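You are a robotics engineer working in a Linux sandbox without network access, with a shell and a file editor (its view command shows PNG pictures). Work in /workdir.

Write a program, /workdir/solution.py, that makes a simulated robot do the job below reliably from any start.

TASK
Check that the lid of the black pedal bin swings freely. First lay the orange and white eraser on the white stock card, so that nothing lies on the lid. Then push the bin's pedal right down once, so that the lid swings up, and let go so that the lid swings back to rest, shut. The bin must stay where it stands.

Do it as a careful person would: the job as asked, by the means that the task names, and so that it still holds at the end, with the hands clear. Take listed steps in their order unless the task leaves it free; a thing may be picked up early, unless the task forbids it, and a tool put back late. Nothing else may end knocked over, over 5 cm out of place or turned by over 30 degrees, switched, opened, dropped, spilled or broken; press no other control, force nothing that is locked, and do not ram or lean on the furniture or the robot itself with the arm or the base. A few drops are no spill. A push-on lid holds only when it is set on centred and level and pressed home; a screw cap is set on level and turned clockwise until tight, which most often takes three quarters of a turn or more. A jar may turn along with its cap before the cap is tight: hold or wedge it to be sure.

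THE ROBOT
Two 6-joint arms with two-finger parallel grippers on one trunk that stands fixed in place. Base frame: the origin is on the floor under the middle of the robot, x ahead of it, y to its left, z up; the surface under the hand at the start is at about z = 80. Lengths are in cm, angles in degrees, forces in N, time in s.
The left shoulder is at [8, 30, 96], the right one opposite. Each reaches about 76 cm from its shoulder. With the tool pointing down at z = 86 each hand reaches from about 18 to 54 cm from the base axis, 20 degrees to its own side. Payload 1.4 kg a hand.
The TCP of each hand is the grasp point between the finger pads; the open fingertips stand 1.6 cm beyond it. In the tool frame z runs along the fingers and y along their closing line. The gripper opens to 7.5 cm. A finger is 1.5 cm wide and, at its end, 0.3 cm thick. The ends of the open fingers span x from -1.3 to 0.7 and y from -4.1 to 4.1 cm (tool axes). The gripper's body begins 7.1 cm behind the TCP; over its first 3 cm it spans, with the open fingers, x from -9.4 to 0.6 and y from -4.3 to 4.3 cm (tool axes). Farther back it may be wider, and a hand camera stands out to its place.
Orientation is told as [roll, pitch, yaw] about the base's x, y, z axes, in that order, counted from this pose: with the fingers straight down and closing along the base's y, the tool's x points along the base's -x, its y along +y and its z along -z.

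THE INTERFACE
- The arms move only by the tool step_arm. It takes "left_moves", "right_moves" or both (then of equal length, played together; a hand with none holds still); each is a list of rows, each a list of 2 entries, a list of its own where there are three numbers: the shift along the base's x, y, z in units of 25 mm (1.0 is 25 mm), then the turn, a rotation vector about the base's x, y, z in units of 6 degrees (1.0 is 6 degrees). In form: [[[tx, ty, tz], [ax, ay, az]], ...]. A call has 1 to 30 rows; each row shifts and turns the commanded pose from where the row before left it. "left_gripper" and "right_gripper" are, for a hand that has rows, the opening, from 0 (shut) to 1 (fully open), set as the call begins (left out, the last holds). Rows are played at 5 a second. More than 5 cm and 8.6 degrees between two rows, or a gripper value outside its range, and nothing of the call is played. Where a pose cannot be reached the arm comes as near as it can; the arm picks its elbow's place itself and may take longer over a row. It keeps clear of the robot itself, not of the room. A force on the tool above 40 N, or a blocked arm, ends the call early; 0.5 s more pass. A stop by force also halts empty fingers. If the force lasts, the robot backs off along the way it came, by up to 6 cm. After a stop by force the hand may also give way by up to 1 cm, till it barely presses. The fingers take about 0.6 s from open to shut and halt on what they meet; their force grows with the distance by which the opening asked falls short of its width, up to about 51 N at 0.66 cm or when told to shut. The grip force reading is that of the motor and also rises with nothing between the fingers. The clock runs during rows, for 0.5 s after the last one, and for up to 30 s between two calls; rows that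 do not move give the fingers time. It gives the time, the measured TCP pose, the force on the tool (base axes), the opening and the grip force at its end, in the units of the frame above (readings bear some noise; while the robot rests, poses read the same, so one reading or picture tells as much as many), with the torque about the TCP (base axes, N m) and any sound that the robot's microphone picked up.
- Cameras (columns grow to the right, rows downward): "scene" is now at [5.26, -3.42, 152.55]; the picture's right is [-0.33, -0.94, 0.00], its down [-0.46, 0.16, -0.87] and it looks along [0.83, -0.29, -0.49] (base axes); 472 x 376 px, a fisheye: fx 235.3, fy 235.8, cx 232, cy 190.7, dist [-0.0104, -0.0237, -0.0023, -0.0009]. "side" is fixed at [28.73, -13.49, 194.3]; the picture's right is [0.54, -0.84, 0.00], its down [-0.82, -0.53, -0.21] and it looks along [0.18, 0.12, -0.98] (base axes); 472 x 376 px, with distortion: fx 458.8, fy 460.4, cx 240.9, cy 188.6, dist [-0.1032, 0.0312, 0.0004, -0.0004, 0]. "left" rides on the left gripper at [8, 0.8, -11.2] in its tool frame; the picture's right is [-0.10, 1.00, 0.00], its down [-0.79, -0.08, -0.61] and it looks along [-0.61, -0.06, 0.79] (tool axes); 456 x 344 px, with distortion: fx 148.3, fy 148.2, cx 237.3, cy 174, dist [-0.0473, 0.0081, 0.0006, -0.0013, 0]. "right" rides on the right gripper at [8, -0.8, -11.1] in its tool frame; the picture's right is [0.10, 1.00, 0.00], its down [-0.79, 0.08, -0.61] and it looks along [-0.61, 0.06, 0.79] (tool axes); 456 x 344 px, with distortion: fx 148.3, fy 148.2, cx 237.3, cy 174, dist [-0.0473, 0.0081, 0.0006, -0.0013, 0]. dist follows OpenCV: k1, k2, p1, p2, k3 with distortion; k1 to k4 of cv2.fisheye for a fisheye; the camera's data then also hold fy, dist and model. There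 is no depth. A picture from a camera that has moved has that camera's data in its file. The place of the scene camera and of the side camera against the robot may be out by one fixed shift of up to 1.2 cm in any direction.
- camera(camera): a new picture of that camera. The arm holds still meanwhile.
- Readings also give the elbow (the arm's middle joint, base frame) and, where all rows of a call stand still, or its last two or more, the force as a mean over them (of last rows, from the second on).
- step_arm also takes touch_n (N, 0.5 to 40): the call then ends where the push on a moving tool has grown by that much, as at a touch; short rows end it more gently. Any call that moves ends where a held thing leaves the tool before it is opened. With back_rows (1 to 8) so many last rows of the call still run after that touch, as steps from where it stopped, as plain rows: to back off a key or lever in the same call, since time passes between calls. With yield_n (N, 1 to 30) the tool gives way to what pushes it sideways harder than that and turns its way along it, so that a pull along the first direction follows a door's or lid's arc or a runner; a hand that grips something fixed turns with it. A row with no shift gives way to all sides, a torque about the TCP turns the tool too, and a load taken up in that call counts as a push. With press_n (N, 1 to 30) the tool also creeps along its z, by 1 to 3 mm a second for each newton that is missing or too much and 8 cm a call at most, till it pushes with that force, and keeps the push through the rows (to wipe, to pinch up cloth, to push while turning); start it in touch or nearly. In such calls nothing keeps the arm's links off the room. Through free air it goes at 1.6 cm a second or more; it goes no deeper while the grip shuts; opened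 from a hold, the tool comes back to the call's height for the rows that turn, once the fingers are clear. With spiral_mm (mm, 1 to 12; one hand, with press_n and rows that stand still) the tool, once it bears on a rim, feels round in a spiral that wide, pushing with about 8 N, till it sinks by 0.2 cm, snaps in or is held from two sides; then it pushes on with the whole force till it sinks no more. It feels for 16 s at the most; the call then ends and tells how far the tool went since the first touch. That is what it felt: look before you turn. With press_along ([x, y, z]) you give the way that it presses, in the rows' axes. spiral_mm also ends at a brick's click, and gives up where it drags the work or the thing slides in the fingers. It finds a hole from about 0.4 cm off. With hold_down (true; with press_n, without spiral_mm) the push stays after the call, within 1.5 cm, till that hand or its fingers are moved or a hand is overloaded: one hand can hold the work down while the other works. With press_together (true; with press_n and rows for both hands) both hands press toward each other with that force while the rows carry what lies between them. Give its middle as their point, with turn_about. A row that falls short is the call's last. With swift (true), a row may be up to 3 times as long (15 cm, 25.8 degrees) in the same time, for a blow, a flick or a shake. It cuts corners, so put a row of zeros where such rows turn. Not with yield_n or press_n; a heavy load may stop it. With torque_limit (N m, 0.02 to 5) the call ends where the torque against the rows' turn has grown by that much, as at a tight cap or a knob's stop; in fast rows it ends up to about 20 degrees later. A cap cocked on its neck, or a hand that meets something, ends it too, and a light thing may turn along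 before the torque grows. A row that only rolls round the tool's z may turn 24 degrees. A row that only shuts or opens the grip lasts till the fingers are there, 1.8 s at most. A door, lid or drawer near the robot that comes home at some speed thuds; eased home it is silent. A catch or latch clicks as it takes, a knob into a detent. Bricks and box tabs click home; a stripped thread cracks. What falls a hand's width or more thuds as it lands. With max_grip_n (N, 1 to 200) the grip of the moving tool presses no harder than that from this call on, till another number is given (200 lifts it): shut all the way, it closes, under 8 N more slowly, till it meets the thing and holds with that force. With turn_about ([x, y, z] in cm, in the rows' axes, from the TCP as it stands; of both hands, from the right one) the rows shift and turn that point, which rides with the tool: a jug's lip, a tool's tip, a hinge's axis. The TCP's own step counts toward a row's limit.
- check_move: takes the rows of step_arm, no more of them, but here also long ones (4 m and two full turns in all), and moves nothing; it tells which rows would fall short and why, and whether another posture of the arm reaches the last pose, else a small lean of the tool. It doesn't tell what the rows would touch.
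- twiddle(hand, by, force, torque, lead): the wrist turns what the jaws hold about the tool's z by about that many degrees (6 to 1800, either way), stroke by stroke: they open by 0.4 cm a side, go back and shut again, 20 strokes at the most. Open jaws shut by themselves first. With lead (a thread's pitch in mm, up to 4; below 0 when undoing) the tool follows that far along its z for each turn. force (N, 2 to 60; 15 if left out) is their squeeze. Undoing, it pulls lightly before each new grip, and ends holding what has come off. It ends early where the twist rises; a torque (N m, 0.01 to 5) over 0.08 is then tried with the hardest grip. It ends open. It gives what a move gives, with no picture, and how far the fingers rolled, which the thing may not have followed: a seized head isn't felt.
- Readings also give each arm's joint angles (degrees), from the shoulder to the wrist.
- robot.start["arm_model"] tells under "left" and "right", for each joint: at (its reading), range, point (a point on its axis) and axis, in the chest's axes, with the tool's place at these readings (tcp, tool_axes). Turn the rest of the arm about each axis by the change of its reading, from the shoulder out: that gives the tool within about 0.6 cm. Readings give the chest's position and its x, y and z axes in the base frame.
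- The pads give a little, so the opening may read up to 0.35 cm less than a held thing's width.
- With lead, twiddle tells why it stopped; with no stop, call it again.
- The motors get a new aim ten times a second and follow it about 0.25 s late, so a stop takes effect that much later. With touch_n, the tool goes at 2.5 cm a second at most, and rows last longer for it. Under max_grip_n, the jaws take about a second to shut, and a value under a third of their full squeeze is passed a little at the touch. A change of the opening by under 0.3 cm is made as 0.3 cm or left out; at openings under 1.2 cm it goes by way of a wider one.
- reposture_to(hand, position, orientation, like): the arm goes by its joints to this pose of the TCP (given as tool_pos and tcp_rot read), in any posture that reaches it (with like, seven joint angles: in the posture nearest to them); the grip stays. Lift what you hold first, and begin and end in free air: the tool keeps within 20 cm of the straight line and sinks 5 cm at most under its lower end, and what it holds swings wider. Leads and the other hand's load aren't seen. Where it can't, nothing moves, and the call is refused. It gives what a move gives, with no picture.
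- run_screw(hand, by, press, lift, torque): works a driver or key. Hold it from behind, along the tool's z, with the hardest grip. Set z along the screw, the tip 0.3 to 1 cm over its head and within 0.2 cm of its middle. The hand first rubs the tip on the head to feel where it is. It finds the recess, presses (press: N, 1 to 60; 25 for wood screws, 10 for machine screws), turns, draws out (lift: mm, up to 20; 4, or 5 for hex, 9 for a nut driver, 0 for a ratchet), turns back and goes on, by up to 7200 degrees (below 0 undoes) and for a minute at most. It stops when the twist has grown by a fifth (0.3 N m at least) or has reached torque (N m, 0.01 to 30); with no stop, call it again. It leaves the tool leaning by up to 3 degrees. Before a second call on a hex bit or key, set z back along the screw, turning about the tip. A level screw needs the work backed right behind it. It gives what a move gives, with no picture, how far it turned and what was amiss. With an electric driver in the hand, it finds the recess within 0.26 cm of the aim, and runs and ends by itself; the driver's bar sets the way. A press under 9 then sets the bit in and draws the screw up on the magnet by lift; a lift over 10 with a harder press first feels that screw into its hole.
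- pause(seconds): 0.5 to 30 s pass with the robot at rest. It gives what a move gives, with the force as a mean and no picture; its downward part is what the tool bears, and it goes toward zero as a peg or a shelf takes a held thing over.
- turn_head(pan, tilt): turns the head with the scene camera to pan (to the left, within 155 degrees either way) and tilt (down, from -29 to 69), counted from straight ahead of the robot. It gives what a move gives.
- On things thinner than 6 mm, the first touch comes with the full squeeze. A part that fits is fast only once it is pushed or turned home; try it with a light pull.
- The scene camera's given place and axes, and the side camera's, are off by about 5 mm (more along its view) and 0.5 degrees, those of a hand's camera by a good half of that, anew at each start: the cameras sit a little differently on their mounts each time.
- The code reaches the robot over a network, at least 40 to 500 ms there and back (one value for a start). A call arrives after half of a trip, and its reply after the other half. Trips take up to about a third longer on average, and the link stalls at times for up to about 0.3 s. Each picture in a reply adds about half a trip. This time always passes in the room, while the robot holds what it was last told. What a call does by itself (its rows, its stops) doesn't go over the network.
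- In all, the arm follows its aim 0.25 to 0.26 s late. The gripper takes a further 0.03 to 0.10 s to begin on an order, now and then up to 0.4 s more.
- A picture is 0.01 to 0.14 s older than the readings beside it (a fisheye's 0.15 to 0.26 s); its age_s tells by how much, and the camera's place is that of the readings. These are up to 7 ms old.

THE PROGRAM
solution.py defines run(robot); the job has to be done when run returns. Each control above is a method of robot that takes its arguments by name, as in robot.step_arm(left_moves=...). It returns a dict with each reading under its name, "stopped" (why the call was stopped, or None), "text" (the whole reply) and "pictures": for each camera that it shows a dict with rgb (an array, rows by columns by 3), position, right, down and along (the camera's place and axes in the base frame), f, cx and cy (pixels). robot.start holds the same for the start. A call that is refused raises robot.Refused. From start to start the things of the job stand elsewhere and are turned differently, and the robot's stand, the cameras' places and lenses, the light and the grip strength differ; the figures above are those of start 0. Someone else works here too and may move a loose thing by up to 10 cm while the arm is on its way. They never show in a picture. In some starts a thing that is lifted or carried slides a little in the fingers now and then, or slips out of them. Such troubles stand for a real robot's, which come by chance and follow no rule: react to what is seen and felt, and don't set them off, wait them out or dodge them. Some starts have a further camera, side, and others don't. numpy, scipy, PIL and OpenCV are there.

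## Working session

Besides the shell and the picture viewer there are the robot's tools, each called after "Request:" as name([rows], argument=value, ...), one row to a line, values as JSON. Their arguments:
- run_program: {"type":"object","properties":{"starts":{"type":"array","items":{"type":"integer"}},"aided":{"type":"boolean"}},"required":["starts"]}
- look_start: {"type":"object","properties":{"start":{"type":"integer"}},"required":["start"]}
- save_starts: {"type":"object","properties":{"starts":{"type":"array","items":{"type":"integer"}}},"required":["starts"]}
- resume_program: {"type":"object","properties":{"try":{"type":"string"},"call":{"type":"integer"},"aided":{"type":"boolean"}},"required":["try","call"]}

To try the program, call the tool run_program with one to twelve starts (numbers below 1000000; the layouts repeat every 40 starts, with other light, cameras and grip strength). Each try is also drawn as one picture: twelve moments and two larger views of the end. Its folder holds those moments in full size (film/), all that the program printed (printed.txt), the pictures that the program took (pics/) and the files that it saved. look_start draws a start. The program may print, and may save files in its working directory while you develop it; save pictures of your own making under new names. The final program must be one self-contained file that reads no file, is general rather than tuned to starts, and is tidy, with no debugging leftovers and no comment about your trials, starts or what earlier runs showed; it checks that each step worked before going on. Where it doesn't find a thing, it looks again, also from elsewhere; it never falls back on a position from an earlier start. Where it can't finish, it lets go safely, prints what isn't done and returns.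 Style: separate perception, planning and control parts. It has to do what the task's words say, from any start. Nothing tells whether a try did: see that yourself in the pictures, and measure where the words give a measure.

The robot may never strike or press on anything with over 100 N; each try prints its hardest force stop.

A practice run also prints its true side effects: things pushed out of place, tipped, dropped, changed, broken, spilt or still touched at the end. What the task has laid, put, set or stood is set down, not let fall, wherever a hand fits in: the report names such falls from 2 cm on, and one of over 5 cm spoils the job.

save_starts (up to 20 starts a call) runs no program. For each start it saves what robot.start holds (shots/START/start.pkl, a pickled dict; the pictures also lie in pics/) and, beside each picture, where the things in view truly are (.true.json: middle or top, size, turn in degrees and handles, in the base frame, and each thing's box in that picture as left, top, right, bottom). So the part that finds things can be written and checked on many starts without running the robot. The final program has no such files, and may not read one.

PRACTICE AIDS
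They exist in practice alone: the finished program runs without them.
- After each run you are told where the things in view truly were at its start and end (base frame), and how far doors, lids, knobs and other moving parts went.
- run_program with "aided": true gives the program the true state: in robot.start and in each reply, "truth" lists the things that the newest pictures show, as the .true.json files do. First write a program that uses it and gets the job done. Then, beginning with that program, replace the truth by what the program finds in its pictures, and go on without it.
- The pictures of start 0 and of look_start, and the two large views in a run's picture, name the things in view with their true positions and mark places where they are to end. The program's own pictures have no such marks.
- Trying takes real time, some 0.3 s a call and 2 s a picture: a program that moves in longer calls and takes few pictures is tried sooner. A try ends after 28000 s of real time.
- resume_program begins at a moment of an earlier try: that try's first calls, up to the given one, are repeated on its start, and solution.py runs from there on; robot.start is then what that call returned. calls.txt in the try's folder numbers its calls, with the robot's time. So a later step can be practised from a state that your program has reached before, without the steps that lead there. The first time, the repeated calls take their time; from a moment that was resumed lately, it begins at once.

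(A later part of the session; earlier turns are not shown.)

```bash
cd /workdir && cat src/a_geometry.py src/d_control.py src/e_job.py
```

```text
"""Lay the eraser on the stock card, then work the pedal bin's lid once by its pedal.

Parts: models of the things, perception, planning, control, and the job itself.
Lengths are in cm, angles in degrees and forces in N, all in the robot's base frame.
"""
import heapq
from copy import copy
from dataclasses import dataclass, replace
from itertools import islice, product

import cv2
import numpy as np
from scipy import ndimage
from scipy.spatial import ConvexHull
from scipy.spatial.transform import Rotation

# ======================================================================================
# Models of the things
# ======================================================================================

UP = np.array([0.0, 0.0, 1.0])
TABLE_Z = 80.0
CARD_SIZE = np.array([12.7, 7.6])
ERASER_SIZE = np.array([6.2, 2.2, 1.2])
SLEEVE_LENGTH = 3.95

# The end of a finger in the tool's frame, with y counted from its pad.
FINGER = np.array([(-0.45, 0.03, 1.6), (0.5, 0.03, 1.6), (0.5, 0.31, 1.6),
                   (-2.6, 0.03, -1.0), (0.5, 0.03, -1.0), (0.5, 0.83, -1.0)])

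# The bin's own frame: origin under its middle, x out through the pedal.
# Beyond its crown the smooth lid is too steep for the eraser to stay on it.
BIN_RADIUS = 11.0
LID_PROFILE = np.array([(0.0, 38.95), (5.0, 38.6), (8.5, 37.55), (9.6, 36.9), (10.4, 36.1), (11.0, 35.1)])
CROWN_RADIUS = 4.5
RIM_BOTTOM = 32.9
BODY_PROFILE = [(10.4, 1.0), (10.8, 33.0)]
FOOT_PROFILE = [(10.9, 0.0), (10.9, 1.3)]
HINGE = np.array([-11.0, 0.0, 34.9])
LID_TAB = np.array([(10.5, -3.3, 34.75), (13.15, 3.3, 35.35)])
PEDAL = np.array([(11.3, -4.3, 3.4), (15.9, 4.3, 4.4)])
PEDAL_TRAVEL = 2.3
PRESS_RADIUS = 14.4


def unit(v):
    return v / np.linalg.norm(v, axis=-1, keepdims=True)


def wrap(angle, period=360.0):
    return (angle + period / 2) % period - period / 2


def turn_by(rotvec):
    return Rotation.from_rotvec(rotvec, degrees=True).as_matrix()


def turn_between(start, end):
    return Rotation.from_matrix(end @ start.T).as_rotvec(degrees=True)


def level(heading):
    return np.array([np.cos(np.radians(heading)), np.sin(np.radians(heading)), 0.0])


def heading_of(v):
    return float(np.degrees(np.arctan2(v[1], v[0])))


def joined(groups):
    """Joins groups of arrays, such as the centres and radii of balls, part by part."""
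    return tuple(np.concatenate(parts) for parts in zip(*groups))


def box_corners(low, high):
    return np.array(list(product(*zip(low, high))), float)


@dataclass(frozen=True)
class Pose:
    """A frame: its origin p and its axes as the columns of R."""
    p: np.ndarray
    R: np.ndarray

    def to_base(self, points):
        return np.asarray(points, float) @ self.R.T + self.p

    def to_local(self, points):
        return (np.asarray(points, float) - self.p) @ self.R

    def shifted(self, shift):
        return Pose(self.p + shift, self.R)

    def carried(self, old, new):
        """This frame, riding along with another that goes from old to new."""
        return Pose(new.to_base(old.to_local(self.p)), new.R @ old.R.T @ self.R)

    def toward(self, other, part):
        return Pose(self.p + part * (other.p - self.p),
                    turn_by(part * turn_between(self.R, other.R)) @ self.R)

    @property
    def yaw(self):
        return heading_of(self.R[:, 0])


def upright(point, yaw):
    return Pose(np.array(point, float), turn_by(yaw * UP))


def tilt_to(normal):
    return Rotation.align_vectors([normal], [UP])[0].as_matrix()


def lid_height(bin_, point):
    radius = np.hypot(*(point - bin_.p)[:2])
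    return bin_.p[2] + float(np.interp(radius, *LID_PROFILE.T))


def pedal_spot(bin_):
    return bin_.to_base([PRESS_RADIUS, 0, PEDAL[1, 2]])


def eraser_on_table(point, yaw):
    return upright([point[0], point[1], TABLE_Z + ERASER_SIZE[2] / 2], yaw)


def eraser_on_lid(bin_, point, yaw):
    slope = [lid_height(bin_, point - step) - lid_height(bin_, point + step) for step in np.eye(3)[:2]]
    normal = unit(np.array([*slope, 2.0]))
    centre = np.array([point[0], point[1], lid_height(bin_, point) + ERASER_SIZE[2] / 2])
    return Pose(centre, tilt_to(normal) @ turn_by(yaw * UP))


def is_on_lid(eraser):
    return eraser.p[2] > TABLE_Z + LID_PROFILE[-1, 1] / 2


def margin_on_card(eraser, card):
    """How far inside the card's edges the eraser's outermost corner lies."""
    corners = card.to_local(eraser.to_base(box_corners(-ERASER_SIZE / 2, ERASER_SIZE / 2)))
    return float((CARD_SIZE / 2 - np.abs(corners[:, :2])).min())


@dataclass(frozen=True)
class Scene:
    """Where the things are. The eraser's x axis points to its orange end."""
    bin: Pose
    card: Pose
    eraser: Pose

    def with_bin(self, bin_):
        """The same scene with the bin, and an eraser on its lid, put elsewhere."""
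        return Scene(bin_, self.card, self.eraser.carried(self.bin, bin_) if is_on_lid(self.eraser) else self.eraser)


@dataclass(frozen=True)
class Hold:
    """How the eraser sits in a hand.

    It is level when the fingers have that lean, with its middle so far ahead of the pads, and its yaw is so much
    more than their heading.
    """
    side: str
    lean: float
    ahead: float
    yaw: float

    @property
    def endwise(self):
        return abs(wrap(self.yaw, 180)) > 45


class Setback(Exception):
    """A step didn't work out."""


# ======================================================================================
# Control
# ======================================================================================

SHIFT_UNIT, TURN_UNIT, MAX_ROWS = 2.5, 6.0, 30
STILL = [[0.0, 0.0, 0.0], [0.0, 0.0, 0.0]]
FIRM_GRIP, GENTLE_GRIP, LOOSE_GRIP = 25, 9, 2
MAX_PRESS = 30.0


class Hand:
    """Moves one hand. Keeps the pose that it was last aimed at, which the soft joints trail."""

    def __init__(self, robot, side):
        self.robot, self.side = robot, side
        self.arm = ArmModel(robot.start, side)
        self.read(robot.start)
        self.aimed = self.pose

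    def read(self, reply):
        tilt = Rotation.from_euler("xyz", reply[f"{self.side}_tcp_rot"], degrees=True).as_matrix()
        self.pose = Pose(np.array(reply[f"{self.side}_tool_pos"], float), tilt @ TOOL_DOWN)
        self.gap = reply[f"{self.side}_finger_gap"]
        self.force = np.array(reply.get(f"{self.side}_mean force", reply[f"{self.side}_force"]), float)

    def play(self, rows, opening=None, **options):
        if opening is not None:
            options[f"{self.side}_gripper"] = opening
        for first in range(0, len(rows), MAX_ROWS):
            reply = self.robot.step_arm(**{f"{self.side}_moves": rows[first:first + MAX_ROWS]}, **options)
            self.read(reply)
            if reply["stopped"] or "out of reach" in reply["text"]:
                self.aimed = self.pose
                raise Setback(f"the {self.side} arm stopped: {reply['stopped'] or 'out of reach'}")

    def move(self, poses, pace=3.0, rest=1, **options):
        """Aims at the poses in turn, at the pace in cm a row, and rests so many rows at each."""
        rows = []
        for pose in map(self.arm.within_reach, poses):
            shift, turn = pose.p - self.aimed.p, turn_between(self.aimed.R, pose.R)
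            count = int(max(np.linalg.norm(shift), np.linalg.norm(turn) / 2.2) / pace) + 1
            rows += [[(shift / count / SHIFT_UNIT).tolist(), (turn / count / TURN_UNIT).tolist()]] * count
            rows += [STILL] * rest
            self.aimed = pose
        self.play(rows, **options)

    def nudge(self, shift, **options):
        self.move([self.aimed.shifted(shift)], pace=1.0, **options)

    def corrected(self, goal):
        """The aim that takes the hand from where it is to the goal, trailing as it does now."""
        return Pose(self.aimed.p + goal.p - self.pose.p, goal.R @ self.pose.R.T @ self.aimed.R)

    def steer(self, goal, tolerance=0.25):
        """Brings the hand itself, not only its aim, to the goal."""
        for _ in range(3):
            if np.linalg.norm(goal.p - self.pose.p) < tolerance:
                break
            self.move([self.corrected(goal)], pace=1.0)

    @property
    def lag(self):
        """How far the hand is above its aim."""
        return self.pose.p[2] - self.aimed.p[2]

    def land(self, height, free_lag, touch=0.8, keep=0.5):
        """Goes down till the hand rests lightly on something at about that height; returns how far above it.

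        A touch shows as more lag than the hand had in free air; higher up, it must be a firm one.
        The hand then eases off till it keeps only so much of that lag.
        """
        while self.pose.p[2] > height - 2.5:
            pressed = self.lag - free_lag
            if pressed > (1.7 if self.pose.p[2] > height + 0.5 else touch):
                self.nudge((pressed - keep) * UP)
                break
            self.nudge(-0.4 * UP)
        return self.pose.p[2] - height

    def sweep(self, way):
        """From resting on a surface, goes just over it along the way, and a little back."""
        over = self.aimed.shifted(0.9 * UP)
        self.move([over, over.shifted(way + 0.4 * unit(way)), over.shifted(way - 2 * unit(way))], pace=0.4, rest=2)

    def press(self, travel, step=0.5):
        """Pushes a sprung thing down from the touch on until it has gone that far and goes no farther."""
        heights = [self.pose.p[2]]
        while self.force[2] < MAX_PRESS and self.lag < 8.0:
            self.nudge(-step * UP, rest=2)
            heights.append(self.pose.p[2])
            gone = heights[0] - heights[-1]
            if gone > travel + 1.5 or (gone > travel - 0.6 and heights[-3] - heights[-1] < 0.2):
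                break
        return heights[0] - heights[-1]

    def grip(self, opening, force=FIRM_GRIP):
        self.robot.step_arm(**{f"{self.side}_moves": [STILL], f"{self.side}_gripper": opening}, max_grip_n=force)
        self.read(self.robot.pause(seconds=1.0))

    def balls(self):
        posture = self.arm.posture(self.pose, reserve=-5.0)
        body = self.arm.balls(posture, self.gap) if posture else self.arm.gripper_balls(self.pose, self.gap)
        return joined([body, self.arm.finger_balls(self.pose, self.gap)])


# ======================================================================================
# The job
# ======================================================================================

ERASER_ROUNDS, SAME_TROUBLE = 14, 4
PEDAL_ROUNDS = 3
RELAY_COST = 0.5
NEAT_OVERHANG, MOST_OVERHANG = 0.3, 1.2
LID_UP, LID_SHUT = 40, 15


class Job:
    def __init__(self, robot):
        self.hands = {side: Hand(robot, side) for side in ("left", "right")}
        self.eyes = Eyes(robot, self.hands)
        self.table_front = min(hand.pose.p[0] for hand in self.hands.values())
        self.scene = None
        self.held = None
        self.laid = None
        self.missed = []
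        self.failed_placings = 0
        self.layings = 0
        self.lid_as_seen = {}

    def planner(self, side, bin_=None, gap=FULL_GAP):
        other = self.hands["left" if side == "right" else "right"]
        return Planner(self.hands[side].arm, bin_ or self.scene.bin, other.balls(), gap)

    def travel(self, hand, goal, bin_=None, opening=None, pace=3.0):
        gap = hand.gap if opening is None else opening * FULL_GAP
        table_front = self.table_front if self.held else -np.inf
        route = goal and self.planner(hand.side, bin_, gap).route(hand.pose, goal, table_front)
        if not route:
            raise Setback(f"the {hand.side} arm finds no clear way")
        hand.move(route, pace, opening=opening)

    def rise(self, hand, bin_=None):
        """Takes the hand up from a surface, at first in the plane of its fingers."""
        planner, heading = self.planner(hand.side, bin_), heading_of(np.cross(hand.pose.R[:, 1], UP))
        poses = [planner.above(hand.pose, heading, height) for height in (READY_HEIGHT, HOVER_HEIGHT)]
        hand.move([pose for pose in poses if pose] or [hand.pose.shifted(4 * (UP - level(heading)))], pace=1.5)

    def withdraw(self):
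        """Takes the empty hands back, clear of the things and out of the head's view of them."""
        for hand in self.hands.values():
            if np.linalg.norm(hand.pose.p - hand.arm.rest.p) < 3 or (self.held and self.held.side == hand.side):
                continue
            if self.scene:
                self.travel(hand, hand.arm.rest)
            else:
                hand.move([hand.pose.shifted(6 * UP), hand.arm.rest])

    def find_things(self):
        """From above first; what doesn't show from there is sought with each hand's camera."""
        self.withdraw()
        scene = self.eyes.survey(self.laid)
        for hand in self.hands.values():
            if not (scene.card and scene.eraser):
                self.travel(hand, self.planner(hand.side, scene.bin).peek(), scene.bin, opening=1.0)
                scene = self.eyes.look_around(hand, scene)
                self.travel(hand, hand.arm.rest, scene.bin)
        if not (scene.card and scene.eraser):
            raise Setback(f"the {'card' if scene.eraser else 'eraser'} isn't to be seen")
        self.scene = scene

    # ---- Laying the eraser on the card

    def lay_eraser(self, overhang=NEAT_OVERHANG):
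        """Moves the eraser till it is seen on the card. For a far card, one arm leaves it for the other."""
        troubles = []
        for _ in range(ERASER_ROUNDS):
            try:
                if self.held is None:
                    self.find_things()
                    if self.is_laid(overhang if self.layings < 2 else MOST_OVERHANG):
                        return
                    self.pick_up(self.choose_grasp())
                if self.held:
                    self.set_down()
            except Setback as setback:
                if self.held and not self.still_holds():
                    self.held = None
                troubles.append(str(setback))
                if troubles.count(troubles[-1]) == SAME_TROUBLE:
                    raise
                print(f"Trying again: {setback}.")
        raise Setback("the eraser isn't seen on the card")

    def is_laid(self, overhang):
        return not is_on_lid(self.scene.eraser) and margin_on_card(self.scene.eraser, self.scene.card) > -overhang

    def still_holds(self):
        return self.hands[self.held.side].gap > ERASER_SIZE[2] - 0.4

    def check_hold(self):
        if not self.still_holds():
            raise Setback("the eraser slipped out of the fingers")

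    def scene_for(self, side):
        """The scene as that arm reckons places, as far as its camera has shown that yet."""
        if is_on_lid(self.scene.eraser) and side in self.lid_as_seen:
            return self.scene.with_bin(self.lid_as_seen[side])
        return self.scene

    def choose_grasp(self):
        def like_missed(grasp):
            return sum(0.4 for miss in self.missed
                       if miss.hold.side == grasp.hold.side and np.linalg.norm(miss.pose.p - grasp.pose.p) < 4
                       and abs(wrap(miss.heading - grasp.heading)) < 20)

        options = []
        for side in self.hands:
            scene = self.scene_for(side)
            grasp = self.planner(side, scene.bin).grasp(scene.eraser, like_missed)
            if grasp:
                placing = self.placing_on_card(grasp.hold)
                relay_cost = 1.0 + RELAY_COST if is_on_lid(scene.eraser) else 10.0
                options.append((grasp.cost + (0.4 * placing.cost if placing else relay_cost), grasp))
        if not options:
            self.lid_as_seen.clear()
            raise Setback("no arm reaches the eraser")
        return min(options, key=lambda option: option[0])[1]

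    def pick_up(self, grasp):
        """Takes the eraser; where there is no safe grasp of it, only turns it for the next round."""
        hand, scene = self.hands[grasp.hold.side], self.scene_for(grasp.hold.side)
        self.missed.append(grasp)
        if is_on_lid(scene.eraser):
            self.travel(hand, self.planner(hand.side, scene.bin).lookout(grasp, self.eyes.head_place), scene.bin, 1.0)
            scene = self.eyes.look_at_lid(hand, scene)
            self.eyes.check_unmoved()
            grasp = self.regrasp(hand, scene)
        try:
            for height, leeway in ((HOVER_HEIGHT, 4.0), (READY_HEIGHT, 2.0)):
                for _ in range(3):
                    goal = self.planner(hand.side, scene.bin).above(grasp.pose, grasp.heading, height)
                    self.travel(hand, goal, scene.bin, opening=1.0)
                    scene = self.eyes.look_at_eraser(hand, scene)
                    planned, grasp = grasp, self.regrasp(hand, scene)
                    if (np.linalg.norm(turn_between(planned.pose.R, grasp.pose.R)) < 15
                            and np.linalg.norm(planned.pose.p - grasp.pose.p) < leeway):
                        break
                else:
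                    raise Setback("the looks at the eraser don't agree")
            self.straddle_eraser(hand, grasp, scene.bin)
            if grasp.sweep.any():
                hand.sweep(grasp.sweep)
            else:
                self.close_on(hand, grasp.hold)
        finally:
            if np.linalg.norm(hand.pose.p - scene.eraser.p) < HOVER_HEIGHT:
                self.rise(hand, scene.bin)
        if self.held:
            self.check_hold()
            self.missed.pop()

    def regrasp(self, hand, scene):
        """The grasp for the eraser as the hand's camera has just shown it, with little turning of the hand."""
        if is_on_lid(scene.eraser):
            self.lid_as_seen[hand.side] = scene.bin
        grasp = self.planner(hand.side, scene.bin).grasp(
            scene.eraser, lambda other: 0.025 * np.linalg.norm(turn_between(other.pose.R, hand.pose.R)))
        if grasp is None:
            raise Setback(f"the {hand.side} arm doesn't reach the eraser")
        return grasp

    def straddle_eraser(self, hand, grasp, bin_):
        hand.steer(self.planner(hand.side, bin_).above(grasp.pose, grasp.heading, READY_HEIGHT))
        hand.move([hand.corrected(grasp.pose.shifted(1.1 * UP))], pace=0.7)
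        if hand.land(grasp.pose.p[2], hand.lag) > (0.9 if is_on_lid(self.scene.eraser) else 1.5):
            raise Setback("the fingers didn't get down beside the eraser")

    def close_on(self, hand, hold):
        """Shuts gently first, and firmly only on what is as wide as the eraser."""
        self.laid = None
        for force in (GENTLE_GRIP, FIRM_GRIP):
            hand.grip(0.0, force)
            gap = hand.gap
            if np.abs(gap + 0.05 - ERASER_SIZE).min() > 0.45 or hold.endwise != (gap > ERASER_SIZE[:2].mean()):
                hand.grip(1.0)
                raise Setback(f"the fingers shut to {gap:.1f} cm, which isn't the eraser")
        self.held = hold

    def placing_on_card(self, hold, like=None):
        def cost(placing):
            margin = margin_on_card(placing.eraser, self.scene.card)
            change = abs(wrap(placing.heading - like.heading)) + abs(placing.lean - like.lean) if like else 0
            off_middle = np.linalg.norm((placing.eraser.p - self.scene.card.p)[:2])
            return 0.8 * shortfall(margin, 1.6) + 0.2 * off_middle + 0.01 * change if margin > 0.3 else np.inf

        spots = self.scene.card.to_base([[along, 0, 0] for along in (-2.2, 0, 2.2)])
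        return self.planner(hold.side).placing(hold, spots, cost)

    def placing_for_relay(self):
        """On a bare part of the table, on the card's side of the bin, where both arms reach."""
        bin_y, card = self.scene.bin.p[1], self.scene.card
        spots = grid(self.table_front + np.array([3, 8]), bin_y + np.sign(card.p[1] - bin_y) * np.array([17, 21, 25]),
                     [TABLE_Z])

        def cost(placing):
            spot = placing.eraser.p
            return 2 * self.eyes.clutter_at(spot) + 0.15 * shortfall(np.linalg.norm(spot - self.scene.bin.p), 25)

        placing = self.planner(self.held.side).placing(self.held, spots, cost)
        if placing is None:
            raise Setback("there is no place for the eraser")
        return placing

    def set_down(self):
        """On the card; on the table where this arm doesn't get it there."""
        hand = self.hands[self.held.side]
        placing = self.placing_on_card(self.held) if self.failed_placings < 2 else None
        self.failed_placings += 1
        for _ in range(3):
            if placing is None:
                break
            self.carry(hand, placing, HOVER_HEIGHT)
            card = self.scene.card
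            self.scene, self.held = self.eyes.look_at_card(hand, self.scene, self.held)
            placing = self.placing_on_card(self.held, like=placing)
            if np.linalg.norm(self.scene.card.p - card.p) < 2.5:
                break
        self.release_on(hand, placing or self.placing_for_relay())
        self.failed_placings = 0
        self.layings += placing is not None

    def carry(self, hand, placing, height):
        self.travel(hand, self.planner(hand.side).above(placing.poses[0], placing.heading, height), pace=2.5)
        self.check_hold()

    def release_on(self, hand, placing):
        """Lowers the eraser in a loose grip, in which it can turn till it lies flat, and lets go of it."""
        if hand.pose.p[2] > placing.poses[0].p[2] + HOVER_HEIGHT + 3:
            self.carry(hand, placing, HOVER_HEIGHT)
        self.carry(hand, placing, READY_HEIGHT + 1)
        try:
            hand.move([hand.corrected(placing.poses[0].shifted(1.6 * UP))], pace=0.7)
            free_lag = hand.lag
            hand.nudge(-0.8 * UP)
            self.laid = placing.eraser
            hand.grip(0.0, LOOSE_GRIP)
            start = hand.aimed.p - placing.poses[0].p
            hand.move([Pose(pose.p + start, hand.aimed.R) for pose in placing.poses[1:]], pace=0.5, rest=0)
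            hand.land(placing.poses[-1].p[2], free_lag, touch=1.2, keep=0.1)
            self.held = None
            hand.grip(min(1.0, (hand.gap + 2.4) / FULL_GAP))
        finally:
            self.rise(hand)

    # ---- Working the pedal

    def work_pedal(self):
        """Pushes the pedal right down and lets go. It starts afresh only as long as the pedal hasn't moved."""
        for _ in range(PEDAL_ROUNDS):
            try:
                hand, way_back = self.reach_pedal()
            except Setback as setback:
                print(f"Trying again: {setback}.")
                self.find_things()
                continue
            try:
                travel = hand.press(PEDAL_TRAVEL)
                angle = self.eyes.lid_angle()
            finally:
                hand.move(way_back[:1], pace=0.25)
                hand.move(way_back[1:])
                self.withdraw()
            if angle > LID_UP and travel > PEDAL_TRAVEL - 0.6:
                return
            if angle > LID_SHUT or travel > 1.0:
                raise Setback(f"the pedal went down {travel:.1f} cm and the lid rose {angle} degrees")
        raise Setback("the pedal didn't move")

    def reach_pedal(self):
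        """Sets shut fingertips on the pedal; returns the hand and the poses that it came by."""
        options = [(*press, side) for side in self.hands if (press := self.planner(side).press())]
        if not options:
            raise Setback("no arm reaches the pedal")
        _, pose, side = min(options, key=lambda option: option[0])
        hand, bin_, back = self.hands[side], self.scene.bin, -pose.R[:, 2]
        self.travel(hand, pose.shifted(HOVER_HEIGHT * back - 2 * level(bin_.yaw + 180)), opening=0.0)
        way_back = [hand.aimed]
        try:
            for offset, slack in ((3.5 * back, Eyes.FIRST_LOOK), (READY_HEIGHT * UP, Eyes.NEXT_LOOK)):
                seen = self.eyes.look_at_pedal(hand, bin_, slack)
                if seen is None:
                    raise Setback("the hand's camera doesn't make out the pedal")
                axes, bin_ = seen.R @ bin_.R.T @ pose.R, seen
                pose = Pose(pedal_spot(bin_) - axes @ SHUT_TIP, axes)
                hand.steer(pose.shifted(offset))
            way_back.insert(0, hand.aimed)
            hand.move([hand.corrected(pose.shifted(1.0 * UP))], pace=0.7)
            if abs(hand.land(pose.p[2], hand.lag)) > 1.5:
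                raise Setback("the fingers didn't meet the pedal")
        except Setback:
            hand.move(way_back)
            raise
        return hand, way_back

    # ---- The end

    def check_end(self):
        if self.eyes.lid_angle() > LID_SHUT:
            raise Setback("the lid didn't swing shut")
        self.lay_eraser(MOST_OVERHANG)

    def let_go(self):
        """Sets down what is held and takes the hands clear, as far as that can be done."""
        try:
            if self.held:
                self.release_on(self.hands[self.held.side], self.placing_for_relay())
            self.withdraw()
        except Setback as setback:
            print(f"The hands aren't clear: {setback}.")


def run(robot):
    job = Job(robot)
    steps = [("lay the eraser on the card", job.lay_eraser),
             ("push the pedal right down and let go", job.work_pedal),
             ("see the lid shut and the eraser in place", job.check_end)]
    for number, (_, step) in enumerate(steps):
        try:
            step()
        except (Setback, robot.Refused) as trouble:
            job.let_go()
            print(f"Not done: {'; '.join(name for name, _ in steps[number:])} ({trouble}).")
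            return
    print("Done: the eraser lies on the card, and the lid swung up and fell shut again.")
```

```bash
cd /workdir && cat src/b_1fit.py src/b_2things.py
```

```text
# ======================================================================================
# Perception
# ======================================================================================

WIDEST_RAY = 1.15
EDGE_WEIGHT = 0.5
SEARCH_REACH = 50
SEARCH_DRAWS = 4000


class View:
    """One picture with its camera.

    Its layers tell how dark, white and orange each pixel is, and how large a clear step is there.
    """

    def __init__(self, picture, arm_balls):
        left, _, right = np.linalg.svd(np.array([picture[axis] for axis in ("right", "down", "along")]).T)
        self.pose = Pose(np.array(picture["position"], float), left @ right)
        self.focal = np.array([picture["f"], picture.get("fy", picture["f"])])
        self.centre = np.array([picture["cx"], picture["cy"]])
        self.fisheye = picture.get("model") == "fisheye"
        self.dist = np.zeros(5)
        self.dist[:len(picture.get("dist", []))] = picture.get("dist", [])
        rgb = cv2.GaussianBlur(np.asarray(picture["rgb"], np.float32), (0, 0), 0.6)
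        red, green, blue = rgb.transpose(2, 0, 1)
        grey, white = rgb.mean(axis=2), rgb.min(axis=2)
        self.orange = np.clip(np.minimum((red - green) / 0.42, (green - blue) / 0.35), 0, None)
        self.purity = self.orange / (red + 15)
        self.layers = {"dark": (-grey, (cv2.GaussianBlur(grey, (0, 0), 5) + 12) / 3),
                       "white": (white, (cv2.GaussianBlur(white, (0, 0), 5) + 40) / 6),
                       "orange": (self.orange, np.full_like(grey, 70))}
        self.open = self.uncovered(*arm_balls)

    def shifted(self, shift):
        view = copy(self)
        view.pose = self.pose.shifted(shift)
        return view

    def with_arms(self):
        """The same view, not leaving out the parts where the arms show."""
        view = copy(self)
        view.open = np.ones_like(self.open)
        return view

    def scale_at(self, point):
        """Pixels to the cm."""
        return self.focal[0] / np.linalg.norm(point - self.pose.p)

    def uncovered(self, centres, radii, step=4):
        """1 where no part of an arm shows, else 0."""
        rows, columns = self.orange.shape
        grid = np.stack(np.meshgrid(np.arange(0, columns, step), np.arange(0, rows, step)), axis=-1)
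        offsets = centres - self.pose.p
        distances = np.linalg.norm(offsets, axis=1)
        apart = distances > radii + 1.5
        edge = np.sqrt(distances[apart] ** 2 - radii[apart] ** 2)
        covered = (self.rays(grid + (step - 1) / 2) @ offsets[apart].T > edge).any(axis=-1)
        return np.kron(~covered, np.ones((step, step), np.float32))[:rows, :columns]

    def bend(self, angle):
        """How far from the picture's middle, in focal lengths, a ray at this angle to the axis shows."""
        k = self.dist
        if self.fisheye:
            return angle * np.polyval([*k[3::-1], 1], angle ** 2)
        return np.tan(angle) * np.polyval([k[4], k[1], k[0], 1], np.tan(angle) ** 2)

    def project(self, points):
        local = self.pose.to_local(points)
        aside = np.hypot(local[..., 0], local[..., 1]) + 1e-9
        angle = np.minimum(np.arctan2(aside, local[..., 2]), WIDEST_RAY)
        return self.centre + self.focal * local[..., :2] * (self.bend(angle) / aside)[..., None]

    def rays(self, pixels):
        flat = (np.asarray(pixels, float) - self.centre) / self.focal
        aside = np.linalg.norm(flat, axis=-1, keepdims=True) + 1e-9
        angles = np.linspace(0, WIDEST_RAY, 400)
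        angle = np.interp(aside, self.bend(angles), angles)
        return np.concatenate([flat / aside * np.sin(angle), np.cos(angle)], axis=-1) @ self.pose.R.T

    def at_height(self, pixel, z):
        ray = self.rays(pixel)
        return self.pose.p + ray * (z - self.pose.p[2]) / min(ray[2], -0.02)

    @staticmethod
    def sample(layer, pixels):
        return ndimage.map_coordinates(layer, [pixels[..., 1], pixels[..., 0]], order=1, mode="nearest")

    def shows(self, pixels):
        inside = ((pixels > 2) & (pixels < np.array(self.orange.shape[::-1]) - 3)).all(axis=-1)
        within_lens = np.linalg.norm((pixels - self.centre) / self.focal, axis=-1) < self.bend(WIDEST_RAY) - 0.03
        return inside & within_lens & (self.sample(self.open, pixels) > 0.5)


class Solid:
    """A convex shape that stands out in one layer of a picture, but for any faces left out."""

    def __init__(self, corners, layer, samples, left_out=None):
        hull = ConvexHull(corners)
        self.layer, self.samples, self.planes = layer, samples, hull.equations
        self.triangles, self.neighbours = hull.points[hull.simplices], hull.neighbors.copy()
        sides = np.diff(self.triangles, axis=1)
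        clockwise = (np.cross(sides[:, 0], sides[:, 1]) * self.planes[:, :3]).sum(1) < 0
        self.triangles[clockwise] = self.triangles[clockwise, ::-1]
        self.neighbours[clockwise] = self.neighbours[clockwise, ::-1]
        self.counted = ~left_out(self.planes[:, :3]) if left_out else np.ones(len(self.planes), bool)

    def outline(self, eye):
        """Points spread evenly round the shape as seen from the eye, and the outline's way at each."""
        facing = (self.planes[:, :3] @ eye + self.planes[:, 3] > 0) & self.counted
        face, corner = np.nonzero(facing[:, None] & ~facing[self.neighbours])
        if not len(face):
            return np.zeros((0, 3)), np.zeros((0, 3))
        starts, ends = self.triangles[face, (corner + 1) % 3], self.triangles[face, (corner + 2) % 3]
        lengths = np.linalg.norm(unit(ends - eye) - unit(starts - eye), axis=1) + 1e-9
        passed = np.cumsum(lengths)
        marks = (np.arange(self.samples) + 0.5) / self.samples * passed[-1]
        edge = np.searchsorted(passed, marks)
        way = (ends - starts)[edge]
        return ends[edge] - way * ((passed[edge] - marks) / lengths[edge])[:, None], unit(way)

    def hides(self, eye, points, reach=1.0):
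        """Which of the lines from the eye to the points, drawn out by reach, meet the shape."""
        height = self.planes[:, :3] @ eye + self.planes[:, 3]
        approach = (eye - points) @ self.planes[:, :3].T
        crossing = height / np.where(approach == 0, 1e-9, approach)
        enters = np.where(approach >= 0, crossing, 0).max(axis=1, initial=0)
        return enters < np.where(approach < 0, crossing, reach).min(axis=1, initial=reach)


@dataclass(frozen=True)
class Outline:
    """Points on a thing's outline in its own frame, the way along it, and the layer that shows each."""
    points: np.ndarray
    ways: np.ndarray
    layers: np.ndarray

    @staticmethod
    def of(solids, pose, view, behind=None):
        """Solids of one layer merge where they overlap; behind is a bin that may hide the thing."""
        eye, parts = pose.to_local(view.pose.p), []
        for solid in solids:
            points, ways = solid.outline(eye)
            keep = np.ones(len(points), bool)
            for other in solids:
                if other is not solid and other.layer == solid.layer:
                    keep &= ~other.hides(eye, points, reach=1e3)
            for other in BIN if behind else ():
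                keep &= ~other.hides(behind.to_local(view.pose.p), behind.to_local(pose.to_base(points) + 0.25 * UP))
            parts.append((points[keep], ways[keep], np.full(keep.sum(), solid.layer)))
        return Outline(*joined(parts))

    def in_picture(self, view, pose, shifts=np.zeros(3)):
        """The points' pixels and outward normals, with the thing at the pose, shifted in many ways at once."""
        points = pose.to_base(self.points) + shifts[..., None, :]
        pixels = view.project(points)
        along = unit(view.project(points + 0.05 * self.ways @ pose.R.T) - pixels + 1e-12)
        return pixels, along[..., ::-1] * [-1, 1]

    def steps(self, view, pixels, normals, width):
        """How much more each point's layer shows just inside than just outside, in clear steps."""
        steps = np.zeros(pixels.shape[:-1])
        for name in set(self.layers):
            mine = self.layers == name
            values, clear_step = view.layers[name]
            here, out = pixels[..., mine, :], width * normals[..., mine, :]
            step = view.sample(values, here - out) - view.sample(values, here + out)
            steps[..., mine] = step / view.sample(clear_step, here)
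        return steps

    def edges(self, view, pixels, normals, offsets):
        """How strong an edge along the outline lies at each offset from each point.

        The glossy bin may be lighter than what is behind it, and its gleams have soft borders:
        for it, sharpness counts more than the step's sign.
        """
        probes = pixels + offsets[..., None] * normals
        strength = self.steps(view, probes, normals, 1.0)
        if (self.layers == "dark").all():
            along = 2 * normals[..., ::-1] * [1, -1]
            fine = (strength + sum(self.steps(view, probes + s * along, normals, 1.0) for s in (-1, 1))) / 3
            sharp = np.abs(fine) - 0.3 * np.abs(self.steps(view, probes, normals, 4.0)) - 0.02
            strength = sharp * np.where(fine > 0, 4.0, 2.0)
        return np.clip(strength, 0, None) * view.shows(probes)

    def nearest_edges(self, view, pixels, normals, reach):
        """How far out along each normal the picture's edge lies, and how far that is to be trusted."""
        shares = np.linspace(-1, 1, 61)[:, None]
        offsets, each = shares * reach, np.arange(len(pixels))
        strength = self.edges(view, pixels, normals, offsets)
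        best = (np.sqrt(np.minimum(strength, 1.5)) * (1 - 0.4 * shares ** 2)).argmax(axis=0)
        crest = np.clip(strength - 0.6 * strength[best, each], 0, None) * (np.abs(offsets - offsets[best, each]) < 2)
        trust = np.clip(strength[best, each] / 0.4 - 0.25, 0, 1) * view.shows(pixels)
        return (crest * offsets).sum(0) / (crest.sum(0) + 1e-9), trust

    def likelihood(self, view, pixels, normals, reach):
        """For each whole offset up to reach, how like the thing's border it is: an edge, plain on its inside."""
        strength = self.edges(view, pixels, normals, np.arange(-reach - 12, reach + 1.0)[:, None])
        edge = strength / (strength + 0.3)
        inside = sum(edge[first:first + 2 * reach + 1] for first in range(8)) / 8
        return (ndimage.maximum_filter1d(edge, 3, axis=0)[12:] + edge[12:]) / 2 - 0.6 * inside

    def contrast(self, view, pose, width, shifts=np.zeros(3)):
        """From 0 to 1: how well the picture bears out the outline. Parts not in view count a little."""
        pixels, normals = self.in_picture(view, pose, shifts)
        steps = np.clip(self.steps(view, pixels, normals, width), -0.5, 1)
        shown = view.shows(pixels)
        return (steps * shown).sum(-1) / (shown.sum(-1) + 0.15 * (~shown).sum(-1) + 1e-9)


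class Fit:
    """Moves a thing till its outline lies on edges of the picture.

    slack holds how far it may be off along and about the anchor's axes; a change counts in these units.
    """

    def __init__(self, view, solids, pose, slack, anchor=None, behind=None):
        self.view, self.solids, self.pose, self.behind = view, solids, pose, behind
        self.slack, self.anchor = np.array(slack, float), anchor or upright(pose.p, 0)

    def moved(self, change):
        shift, turn = (change * self.slack).reshape(2, 3)
        return self.pose.carried(self.anchor, Pose(self.anchor.to_base(shift), self.anchor.R @ turn_by(turn)))

    def linearised(self, change):
        """The outline, its pixels and normals, and how far each part of a change takes them along these."""
        outline = Outline.of(self.solids, self.moved(change), self.view, self.behind)
        pixels, normals = outline.in_picture(self.view, self.moved(change))
        nudged = np.array([outline.in_picture(self.view, self.moved(change + 0.01 * axis))[0] for axis in np.eye(6)])
        return outline, pixels, normals, ((nudged - pixels) * normals).sum(2).T / 0.01

    def settled(self, change, shares):
        """Follows the nearest edges, which are sought ever closer by."""
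        for share in shares:
            outline, pixels, normals, slopes = self.linearised(change)
            reach = np.clip(share * np.linalg.norm(slopes, axis=1), 2.0, 36.0)
            misses, trust = outline.nearest_edges(self.view, pixels, normals, reach)
            step = np.zeros(6)
            for tolerance in (1.0, 0.6, 0.4, 0.4):
                weights = EDGE_WEIGHT * trust / (1 + ((misses - slopes @ step) / (tolerance * reach)) ** 2) ** 2
                weighted = slopes.T * weights / (1 + (0.2 * reach) ** 2)
                step = np.linalg.solve(weighted @ slopes + np.eye(6), weighted @ misses - change)
            change = change + step
        return change

    def near(self):
        return self.moved(self.settled(np.zeros(6), (1.0, 0.7, 0.45, 0.3, 0.15, 0.08)))

    def merits(self, likelihoods, shown, changes):
        return likelihoods @ shown / (shown.sum() + 0.3 * (~shown).sum() + 1e-9) - 0.006 * (changes ** 2).sum(-1)

    def merit(self, change):
        outline, pixels, normals, _ = self.linearised(change)
        return self.merits(outline.likelihood(self.view, pixels, normals, 0)[0], self.view.shows(pixels), change)

    def guesses(self, count):
        """Changes that each lay four points on edges drawn by lot; the best of them that differ."""
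        outline, pixels, normals, slopes = self.linearised(np.zeros(6))
        table, shown = outline.likelihood(self.view, pixels, normals, SEARCH_REACH), self.view.shows(pixels)
        offsets = np.arange(-SEARCH_REACH, SEARCH_REACH + 1.0)
        odds = np.clip(table, 0, None) ** 2 * (table >= ndimage.maximum_filter1d(table, 5, axis=0)) * shown
        odds *= np.exp(-0.5 * (offsets[:, None] / (1.5 * np.linalg.norm(slopes, axis=1) + 1)) ** 2)
        if not odds.any():
            return []
        lots = np.random.default_rng(0).choice(odds.size, (SEARCH_DRAWS, 4), p=odds.ravel() / odds.sum())
        rows, points = np.unravel_index(lots, odds.shape)
        drawn = slopes[points].transpose(0, 2, 1)
        changes = (drawn @ np.linalg.solve(slopes[points] @ drawn + 2 * np.eye(4), offsets[rows, None]))[..., 0]
        moves = changes @ slopes.T
        rows = np.clip(np.rint(moves).astype(int) + SEARCH_REACH, 0, 2 * SEARCH_REACH)
        scores = self.merits(ndimage.gaussian_filter1d(table, 1, axis=0)[rows, np.arange(len(pixels))], shown, changes)
        return changes[peaks(scores + 1, moves[:, shown] / np.sqrt(shown.sum()), count, 3.0)]

    def anywhere(self):
        """The best of many fits within the slack, and its merit."""
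        changes = [self.settled(guess, (0.4, 0.25, 0.15, 0.08, 0.08)) for guess in [np.zeros(6), *self.guesses(8)]]
        change = max(changes, key=self.merit)
        return self.moved(change), self.merit(change)


def support(view, solids, pose, behind=None):
    return float(Outline.of(solids, pose, view, behind).contrast(view, pose, 1.6))


def grid(*axes):
    return np.array(list(product(*axes)), float)


def peaks(scores, places, count, apart):
    """The indices of the best scores whose places lie apart."""
    scores, found = scores.copy(), []
    while len(found) < count and scores.max() > 0:
        found.append(int(scores.argmax()))
        scores[np.linalg.norm(places - places[found[-1]], axis=1) < apart] = 0
    return found


def turned(profile):
    return np.array([radius * level(angle) + z * UP for radius, z in profile for angle in range(0, 360, 9)])


def eraser_part(start, end):
    half = ERASER_SIZE / 2
    return box_corners([start, -half[1], -half[2]], [end, half[1], half[2]])


TAB = Solid(box_corners(*LID_TAB), "dark", 12)
LID = [Solid(turned(LID_PROFILE), "dark", 80), TAB]
PEDAL_PLATE = Solid(box_corners(*PEDAL), "dark", 30)
BIN = [Solid(turned([*LID_PROFILE, (BIN_RADIUS, RIM_BOTTOM)]), "dark", 140), TAB, PEDAL_PLATE,
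       Solid(turned(BODY_PROFILE), "dark", 160), Solid(turned(FOOT_PROFILE), "dark", 60)]
CARD = [Solid(box_corners([*-CARD_SIZE / 2, -0.05], [*CARD_SIZE / 2, 0.05]), "white", 48)]
SLEEVE_START = ERASER_SIZE[0] / 2 - SLEEVE_LENGTH
SLEEVE_MIDDLE = np.array([SLEEVE_START + SLEEVE_LENGTH / 2, 0.0, 0.0])
ERASER = [Solid(eraser_part(SLEEVE_START, ERASER_SIZE[0] / 2), "orange", 32, lambda n: np.abs(n[:, 0]) > 0.5),
          Solid(eraser_part(-ERASER_SIZE[0] / 2, SLEEVE_START), "white", 20, lambda n: n[:, 0] > 0.5)]
WORK_AREA = np.array([(24.0, -48.0), (78.0, 48.0)])


def in_work_area(points):
    return ((points[..., :2] > WORK_AREA[0]) & (points[..., :2] < WORK_AREA[1])).all(axis=-1)


def best_of(view, solids, poses, needed):
    score, pose = max(((support(view, solids, pose), pose) for pose in poses), key=lambda s: s[0], default=(0, None))
    return pose if score > needed else None


def mount_error(view, tool, gap):
    """How far a hand's camera sits from its given place, in its own axes, as the open fingers show it."""
    fingers = [Solid((FINGER + [0, gap / 2, 0]) * [1, side, 1], "dark", 30) for side in (-1, 1)]
    seen, merit = Fit(view.with_arms(), fingers, tool, (0.3, 0.25, 0.3, 0.01, 0.01, 0.01), tool).anywhere()
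    return (tool.p - seen.p) @ view.pose.R if merit > 0.4 else np.zeros(3)


def find_bin(view):
    """The bin anywhere on the table, in a picture from above; its height takes up the camera's error."""
    shifts, places, scores = grid(np.arange(-6, 6, 1.5), np.arange(-6, 6, 1.5), [0]), [], []
    for middle in grid(np.arange(44, 70, 12), np.arange(-36, 37, 12), [TABLE_Z]):
        bin_ = upright(middle, 180)
        scores.append(Outline.of(BIN, bin_, view).contrast(view, bin_, 4.0, shifts))
        places.append(middle + shifts)
    places, fits = np.vstack(places), []
    for index in peaks(np.concatenate(scores), places, 3, 4.0):
        bin_ = Fit(view, BIN, upright(places[index], 180), (2, 2, 1.2, 0.01, 0.01, 0.01)).near()
        turns = [upright(bin_.p, yaw) for yaw in sorted(range(120, 241, 10), key=lambda yaw: abs(yaw - 180))]
        bin_ = max(turns, key=lambda pose: support(view, BIN, pose) - 0.0004 * abs(wrap(pose.yaw - 180)))
        fits.append(Fit(view, BIN, bin_, (1, 1, 1, 0.01, 0.01, 2)).near())
    return best_of(view, BIN, fits, 0.4)


def refine_bin(view, bin_, spot, slack):
    """The bin as a hand's camera sees it, or None; slack holds at the spot, along the line of sight first."""
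    bin_, merit = Fit(view, BIN, bin_, slack, upright(spot, heading_of(spot - view.pose.p))).anywhere()
    return bin_ if merit > 0.15 else None


def find_card(view, bin_, around, spread, slack):
    """The card on the table, within spread of a pose; slack is how far off the table's height and slope may be."""
    steps = np.arange(-spread, spread + 0.1, 1.3)
    places = grid(steps, steps, [0]) + [*around.p[:2], TABLE_Z]
    places = places[in_work_area(places) & view.shows(view.project(places))
                    & ~BIN[3].hides(bin_.to_local(view.pose.p), bin_.to_local(places))]
    if not len(places):
        return None
    turns = [upright([*around.p[:2], TABLE_Z], yaw) for yaw in range(0, 180, 12)]
    width = 1.0 + (0.6 + 0.6 * slack[0]) * view.scale_at(around.p)
    scores = np.array([Outline.of(CARD, card, view).contrast(view, card, width, places - card.p) for card in turns])
    starts = [Pose(places[index], turns[scores[:, index].argmax()].R)
              for index in peaks(scores.max(axis=0), places, 6, 2.5)]
    fits = [Fit(view, CARD, card, (1.5, 1.5, *slack, slack[1], 8)).anywhere()[0] for card in [around, *starts]]
    return best_of(view, CARD, fits, 0.45)


def find_card_anywhere(view, bin_, slack):
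    return find_card(view, bin_, upright([*WORK_AREA.mean(axis=0), TABLE_Z], 0), 48, slack)


def orange_spots(view):
    """The middle and the area of each orange patch."""
    labels, _ = ndimage.label((view.orange > 25) & (view.purity > 0.5) & (view.open > 0))
    for label, area in enumerate(np.bincount(labels.ravel())[1:], 1):
        if area >= 6:
            yield np.array(ndimage.center_of_mass(view.orange, labels, label))[::-1], area


def find_eraser(view, bin_, slack, expected=None):
    """The eraser on the lid or on the table. On the card its white end hardly shows: expected tells which it is."""
    def on_lid(point, yaw):
        return eraser_on_lid(bin_, point, yaw)

    def merit(eraser):
        near = expected is not None and np.linalg.norm(eraser.p - expected.p) < 7
        return support(view, ERASER, eraser, bin_) + (0.3 * np.cos(np.radians(eraser.yaw - expected.yaw)) if near else 0)

    fits = []
    for pixel, area in orange_spots(view):
        point, seat = view.at_height(pixel, lid_height(bin_, bin_.p) + 0.5), on_lid
        for _ in range(3):
            point = view.at_height(pixel, lid_height(bin_, point) + 0.8)
        if np.linalg.norm((point - bin_.p)[:2]) > BIN_RADIUS or view.pose.p[2] < point[2] + 5:
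            point, seat = view.at_height(pixel, TABLE_Z + 0.8), eraser_on_table
        if not in_work_area(point) or not 1.5 < area / view.scale_at(point) ** 2 < 40:
            continue
        turns = [seat(point - SLEEVE_MIDDLE[0] * level(yaw), yaw) for yaw in range(0, 360, 15)]
        scores = np.array([merit(eraser) for eraser in turns])
        for index in peaks(scores, np.array([eraser.R[:, 0] for eraser in turns]), 3, 0.7):
            eraser = Fit(view, ERASER, turns[index], (0.8, 0.8, *slack, slack[1], 10), behind=bin_).near()
            fits.append(on_lid(eraser.p, eraser.yaw) if seat is on_lid else eraser)
    fits = [eraser for eraser in fits if sleeve_showing(view, eraser, bin_)[0] > 0.45]
    eraser = max(fits, key=merit, default=None)
    return eraser if eraser and merit(eraser) > 0.55 else None


def find_held_eraser(view, pads, hold):
    """The hold as the hand's camera shows it, else as given. pads is where the hold has the eraser level."""
    def hold_of(eraser):
        nose = eraser.R @ level(hold.yaw)
        ahead, _, up = nose @ pads.R
        return replace(hold, lean=hold.lean + heading_of([ahead, -up]), ahead=(eraser.p - pads.p) @ nose)

    def merit(eraser):
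        seen = hold_of(eraser)
        return support(view, ERASER, eraser) - 0.0015 * abs(seen.lean - hold.lean) - 0.02 * abs(seen.ahead - hold.ahead)

    shifts, options = grid(np.arange(-3.6, 3.7, 0.3), [0], (-0.4, 0, 0.4)), []
    for droop in range(-132, 73, 8):
        axes = pads.R @ turn_by([0, droop, 0])
        eraser = Pose(pads.p, axes @ turn_by(hold.yaw * UP))
        scores = Outline.of(ERASER, eraser, view).contrast(view, eraser, 3.0, shifts @ axes.T)
        eraser = eraser.shifted(axes @ shifts[scores.argmax()])
        options.append(Fit(view, ERASER, eraser, (0.4, 0.3, 0.25, 0.5, 5, 0.5), eraser).near())
    options = [eraser for eraser in options if np.greater(sleeve_showing(view, eraser), (0.45, 80)).all()]
    eraser = max(options, key=merit, default=None)
    return hold_of(eraser) if eraser and support(view, ERASER, eraser) > 0.55 else hold


def sleeve_showing(view, eraser, bin_=None, blur=0):
    """How orange the picture is where the sleeve should show, and over how many pixels that is."""
    sight = unit(eraser.to_local(view.pose.p) - SLEEVE_MIDDLE)
    along = np.linspace(-1.4, 1.4, 5)
    top = grid(along, (-0.6, 0, 0.6), [np.sign(sight[2]) * 0.6])
    side = grid(along, [np.sign(sight[1]) * 1.1], (-0.2, 0.2))
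    points = eraser.to_base(np.vstack([top, side]) + SLEEVE_MIDDLE)
    faces = SLEEVE_LENGTH * ERASER_SIZE[1:] * np.abs(sight[:0:-1]) * view.scale_at(eraser.p) ** 2
    pixels = view.project(points)
    areas = np.repeat(faces / [len(top), len(side)], [len(top), len(side)]) * view.shows(pixels)
    if bin_:
        areas *= ~BIN[0].hides(bin_.to_local(view.pose.p), bin_.to_local(points))
    purity = ndimage.maximum_filter(view.purity, 2 * blur + 1)
    return float(view.sample(purity, pixels) @ areas / (areas.sum() + 1e-9)), float(areas.sum())


def lid_angle(view, bin_):
    """How far the lid stands open."""
    hinge, eye = bin_.to_base(HINGE), bin_.to_local(view.pose.p)

    def merit(angle):
        lid = bin_.carried(Pose(hinge, np.eye(3)), Pose(hinge, turn_by(-angle * bin_.R[:, 1])))
        outline = Outline.of(LID, lid, view)
        free = ~BIN[3].hides(eye, bin_.to_local(lid.to_base(outline.points)), reach=1e3)
        outline = Outline(outline.points[free], outline.ways[free], outline.layers[free])
        return outline.contrast(view, lid, 2.0) * free.sum() / (free.sum() + 8)

    return max(range(0, 95, 3), key=merit)


def clutter(view, point):
    """From 0 up: how much the picture shows other than bare table round a point."""
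    pixels = view.project(grid(np.arange(-5, 5.1), np.arange(-5, 5.1), [0]) + [*point[:2], TABLE_Z])
    shades, clear_steps = (view.sample(layer, pixels) for layer in view.layers["dark"])
    return float(2 * np.abs(shades - np.median(shades)).mean() / clear_steps.mean() + 1 - view.shows(pixels).mean())
```

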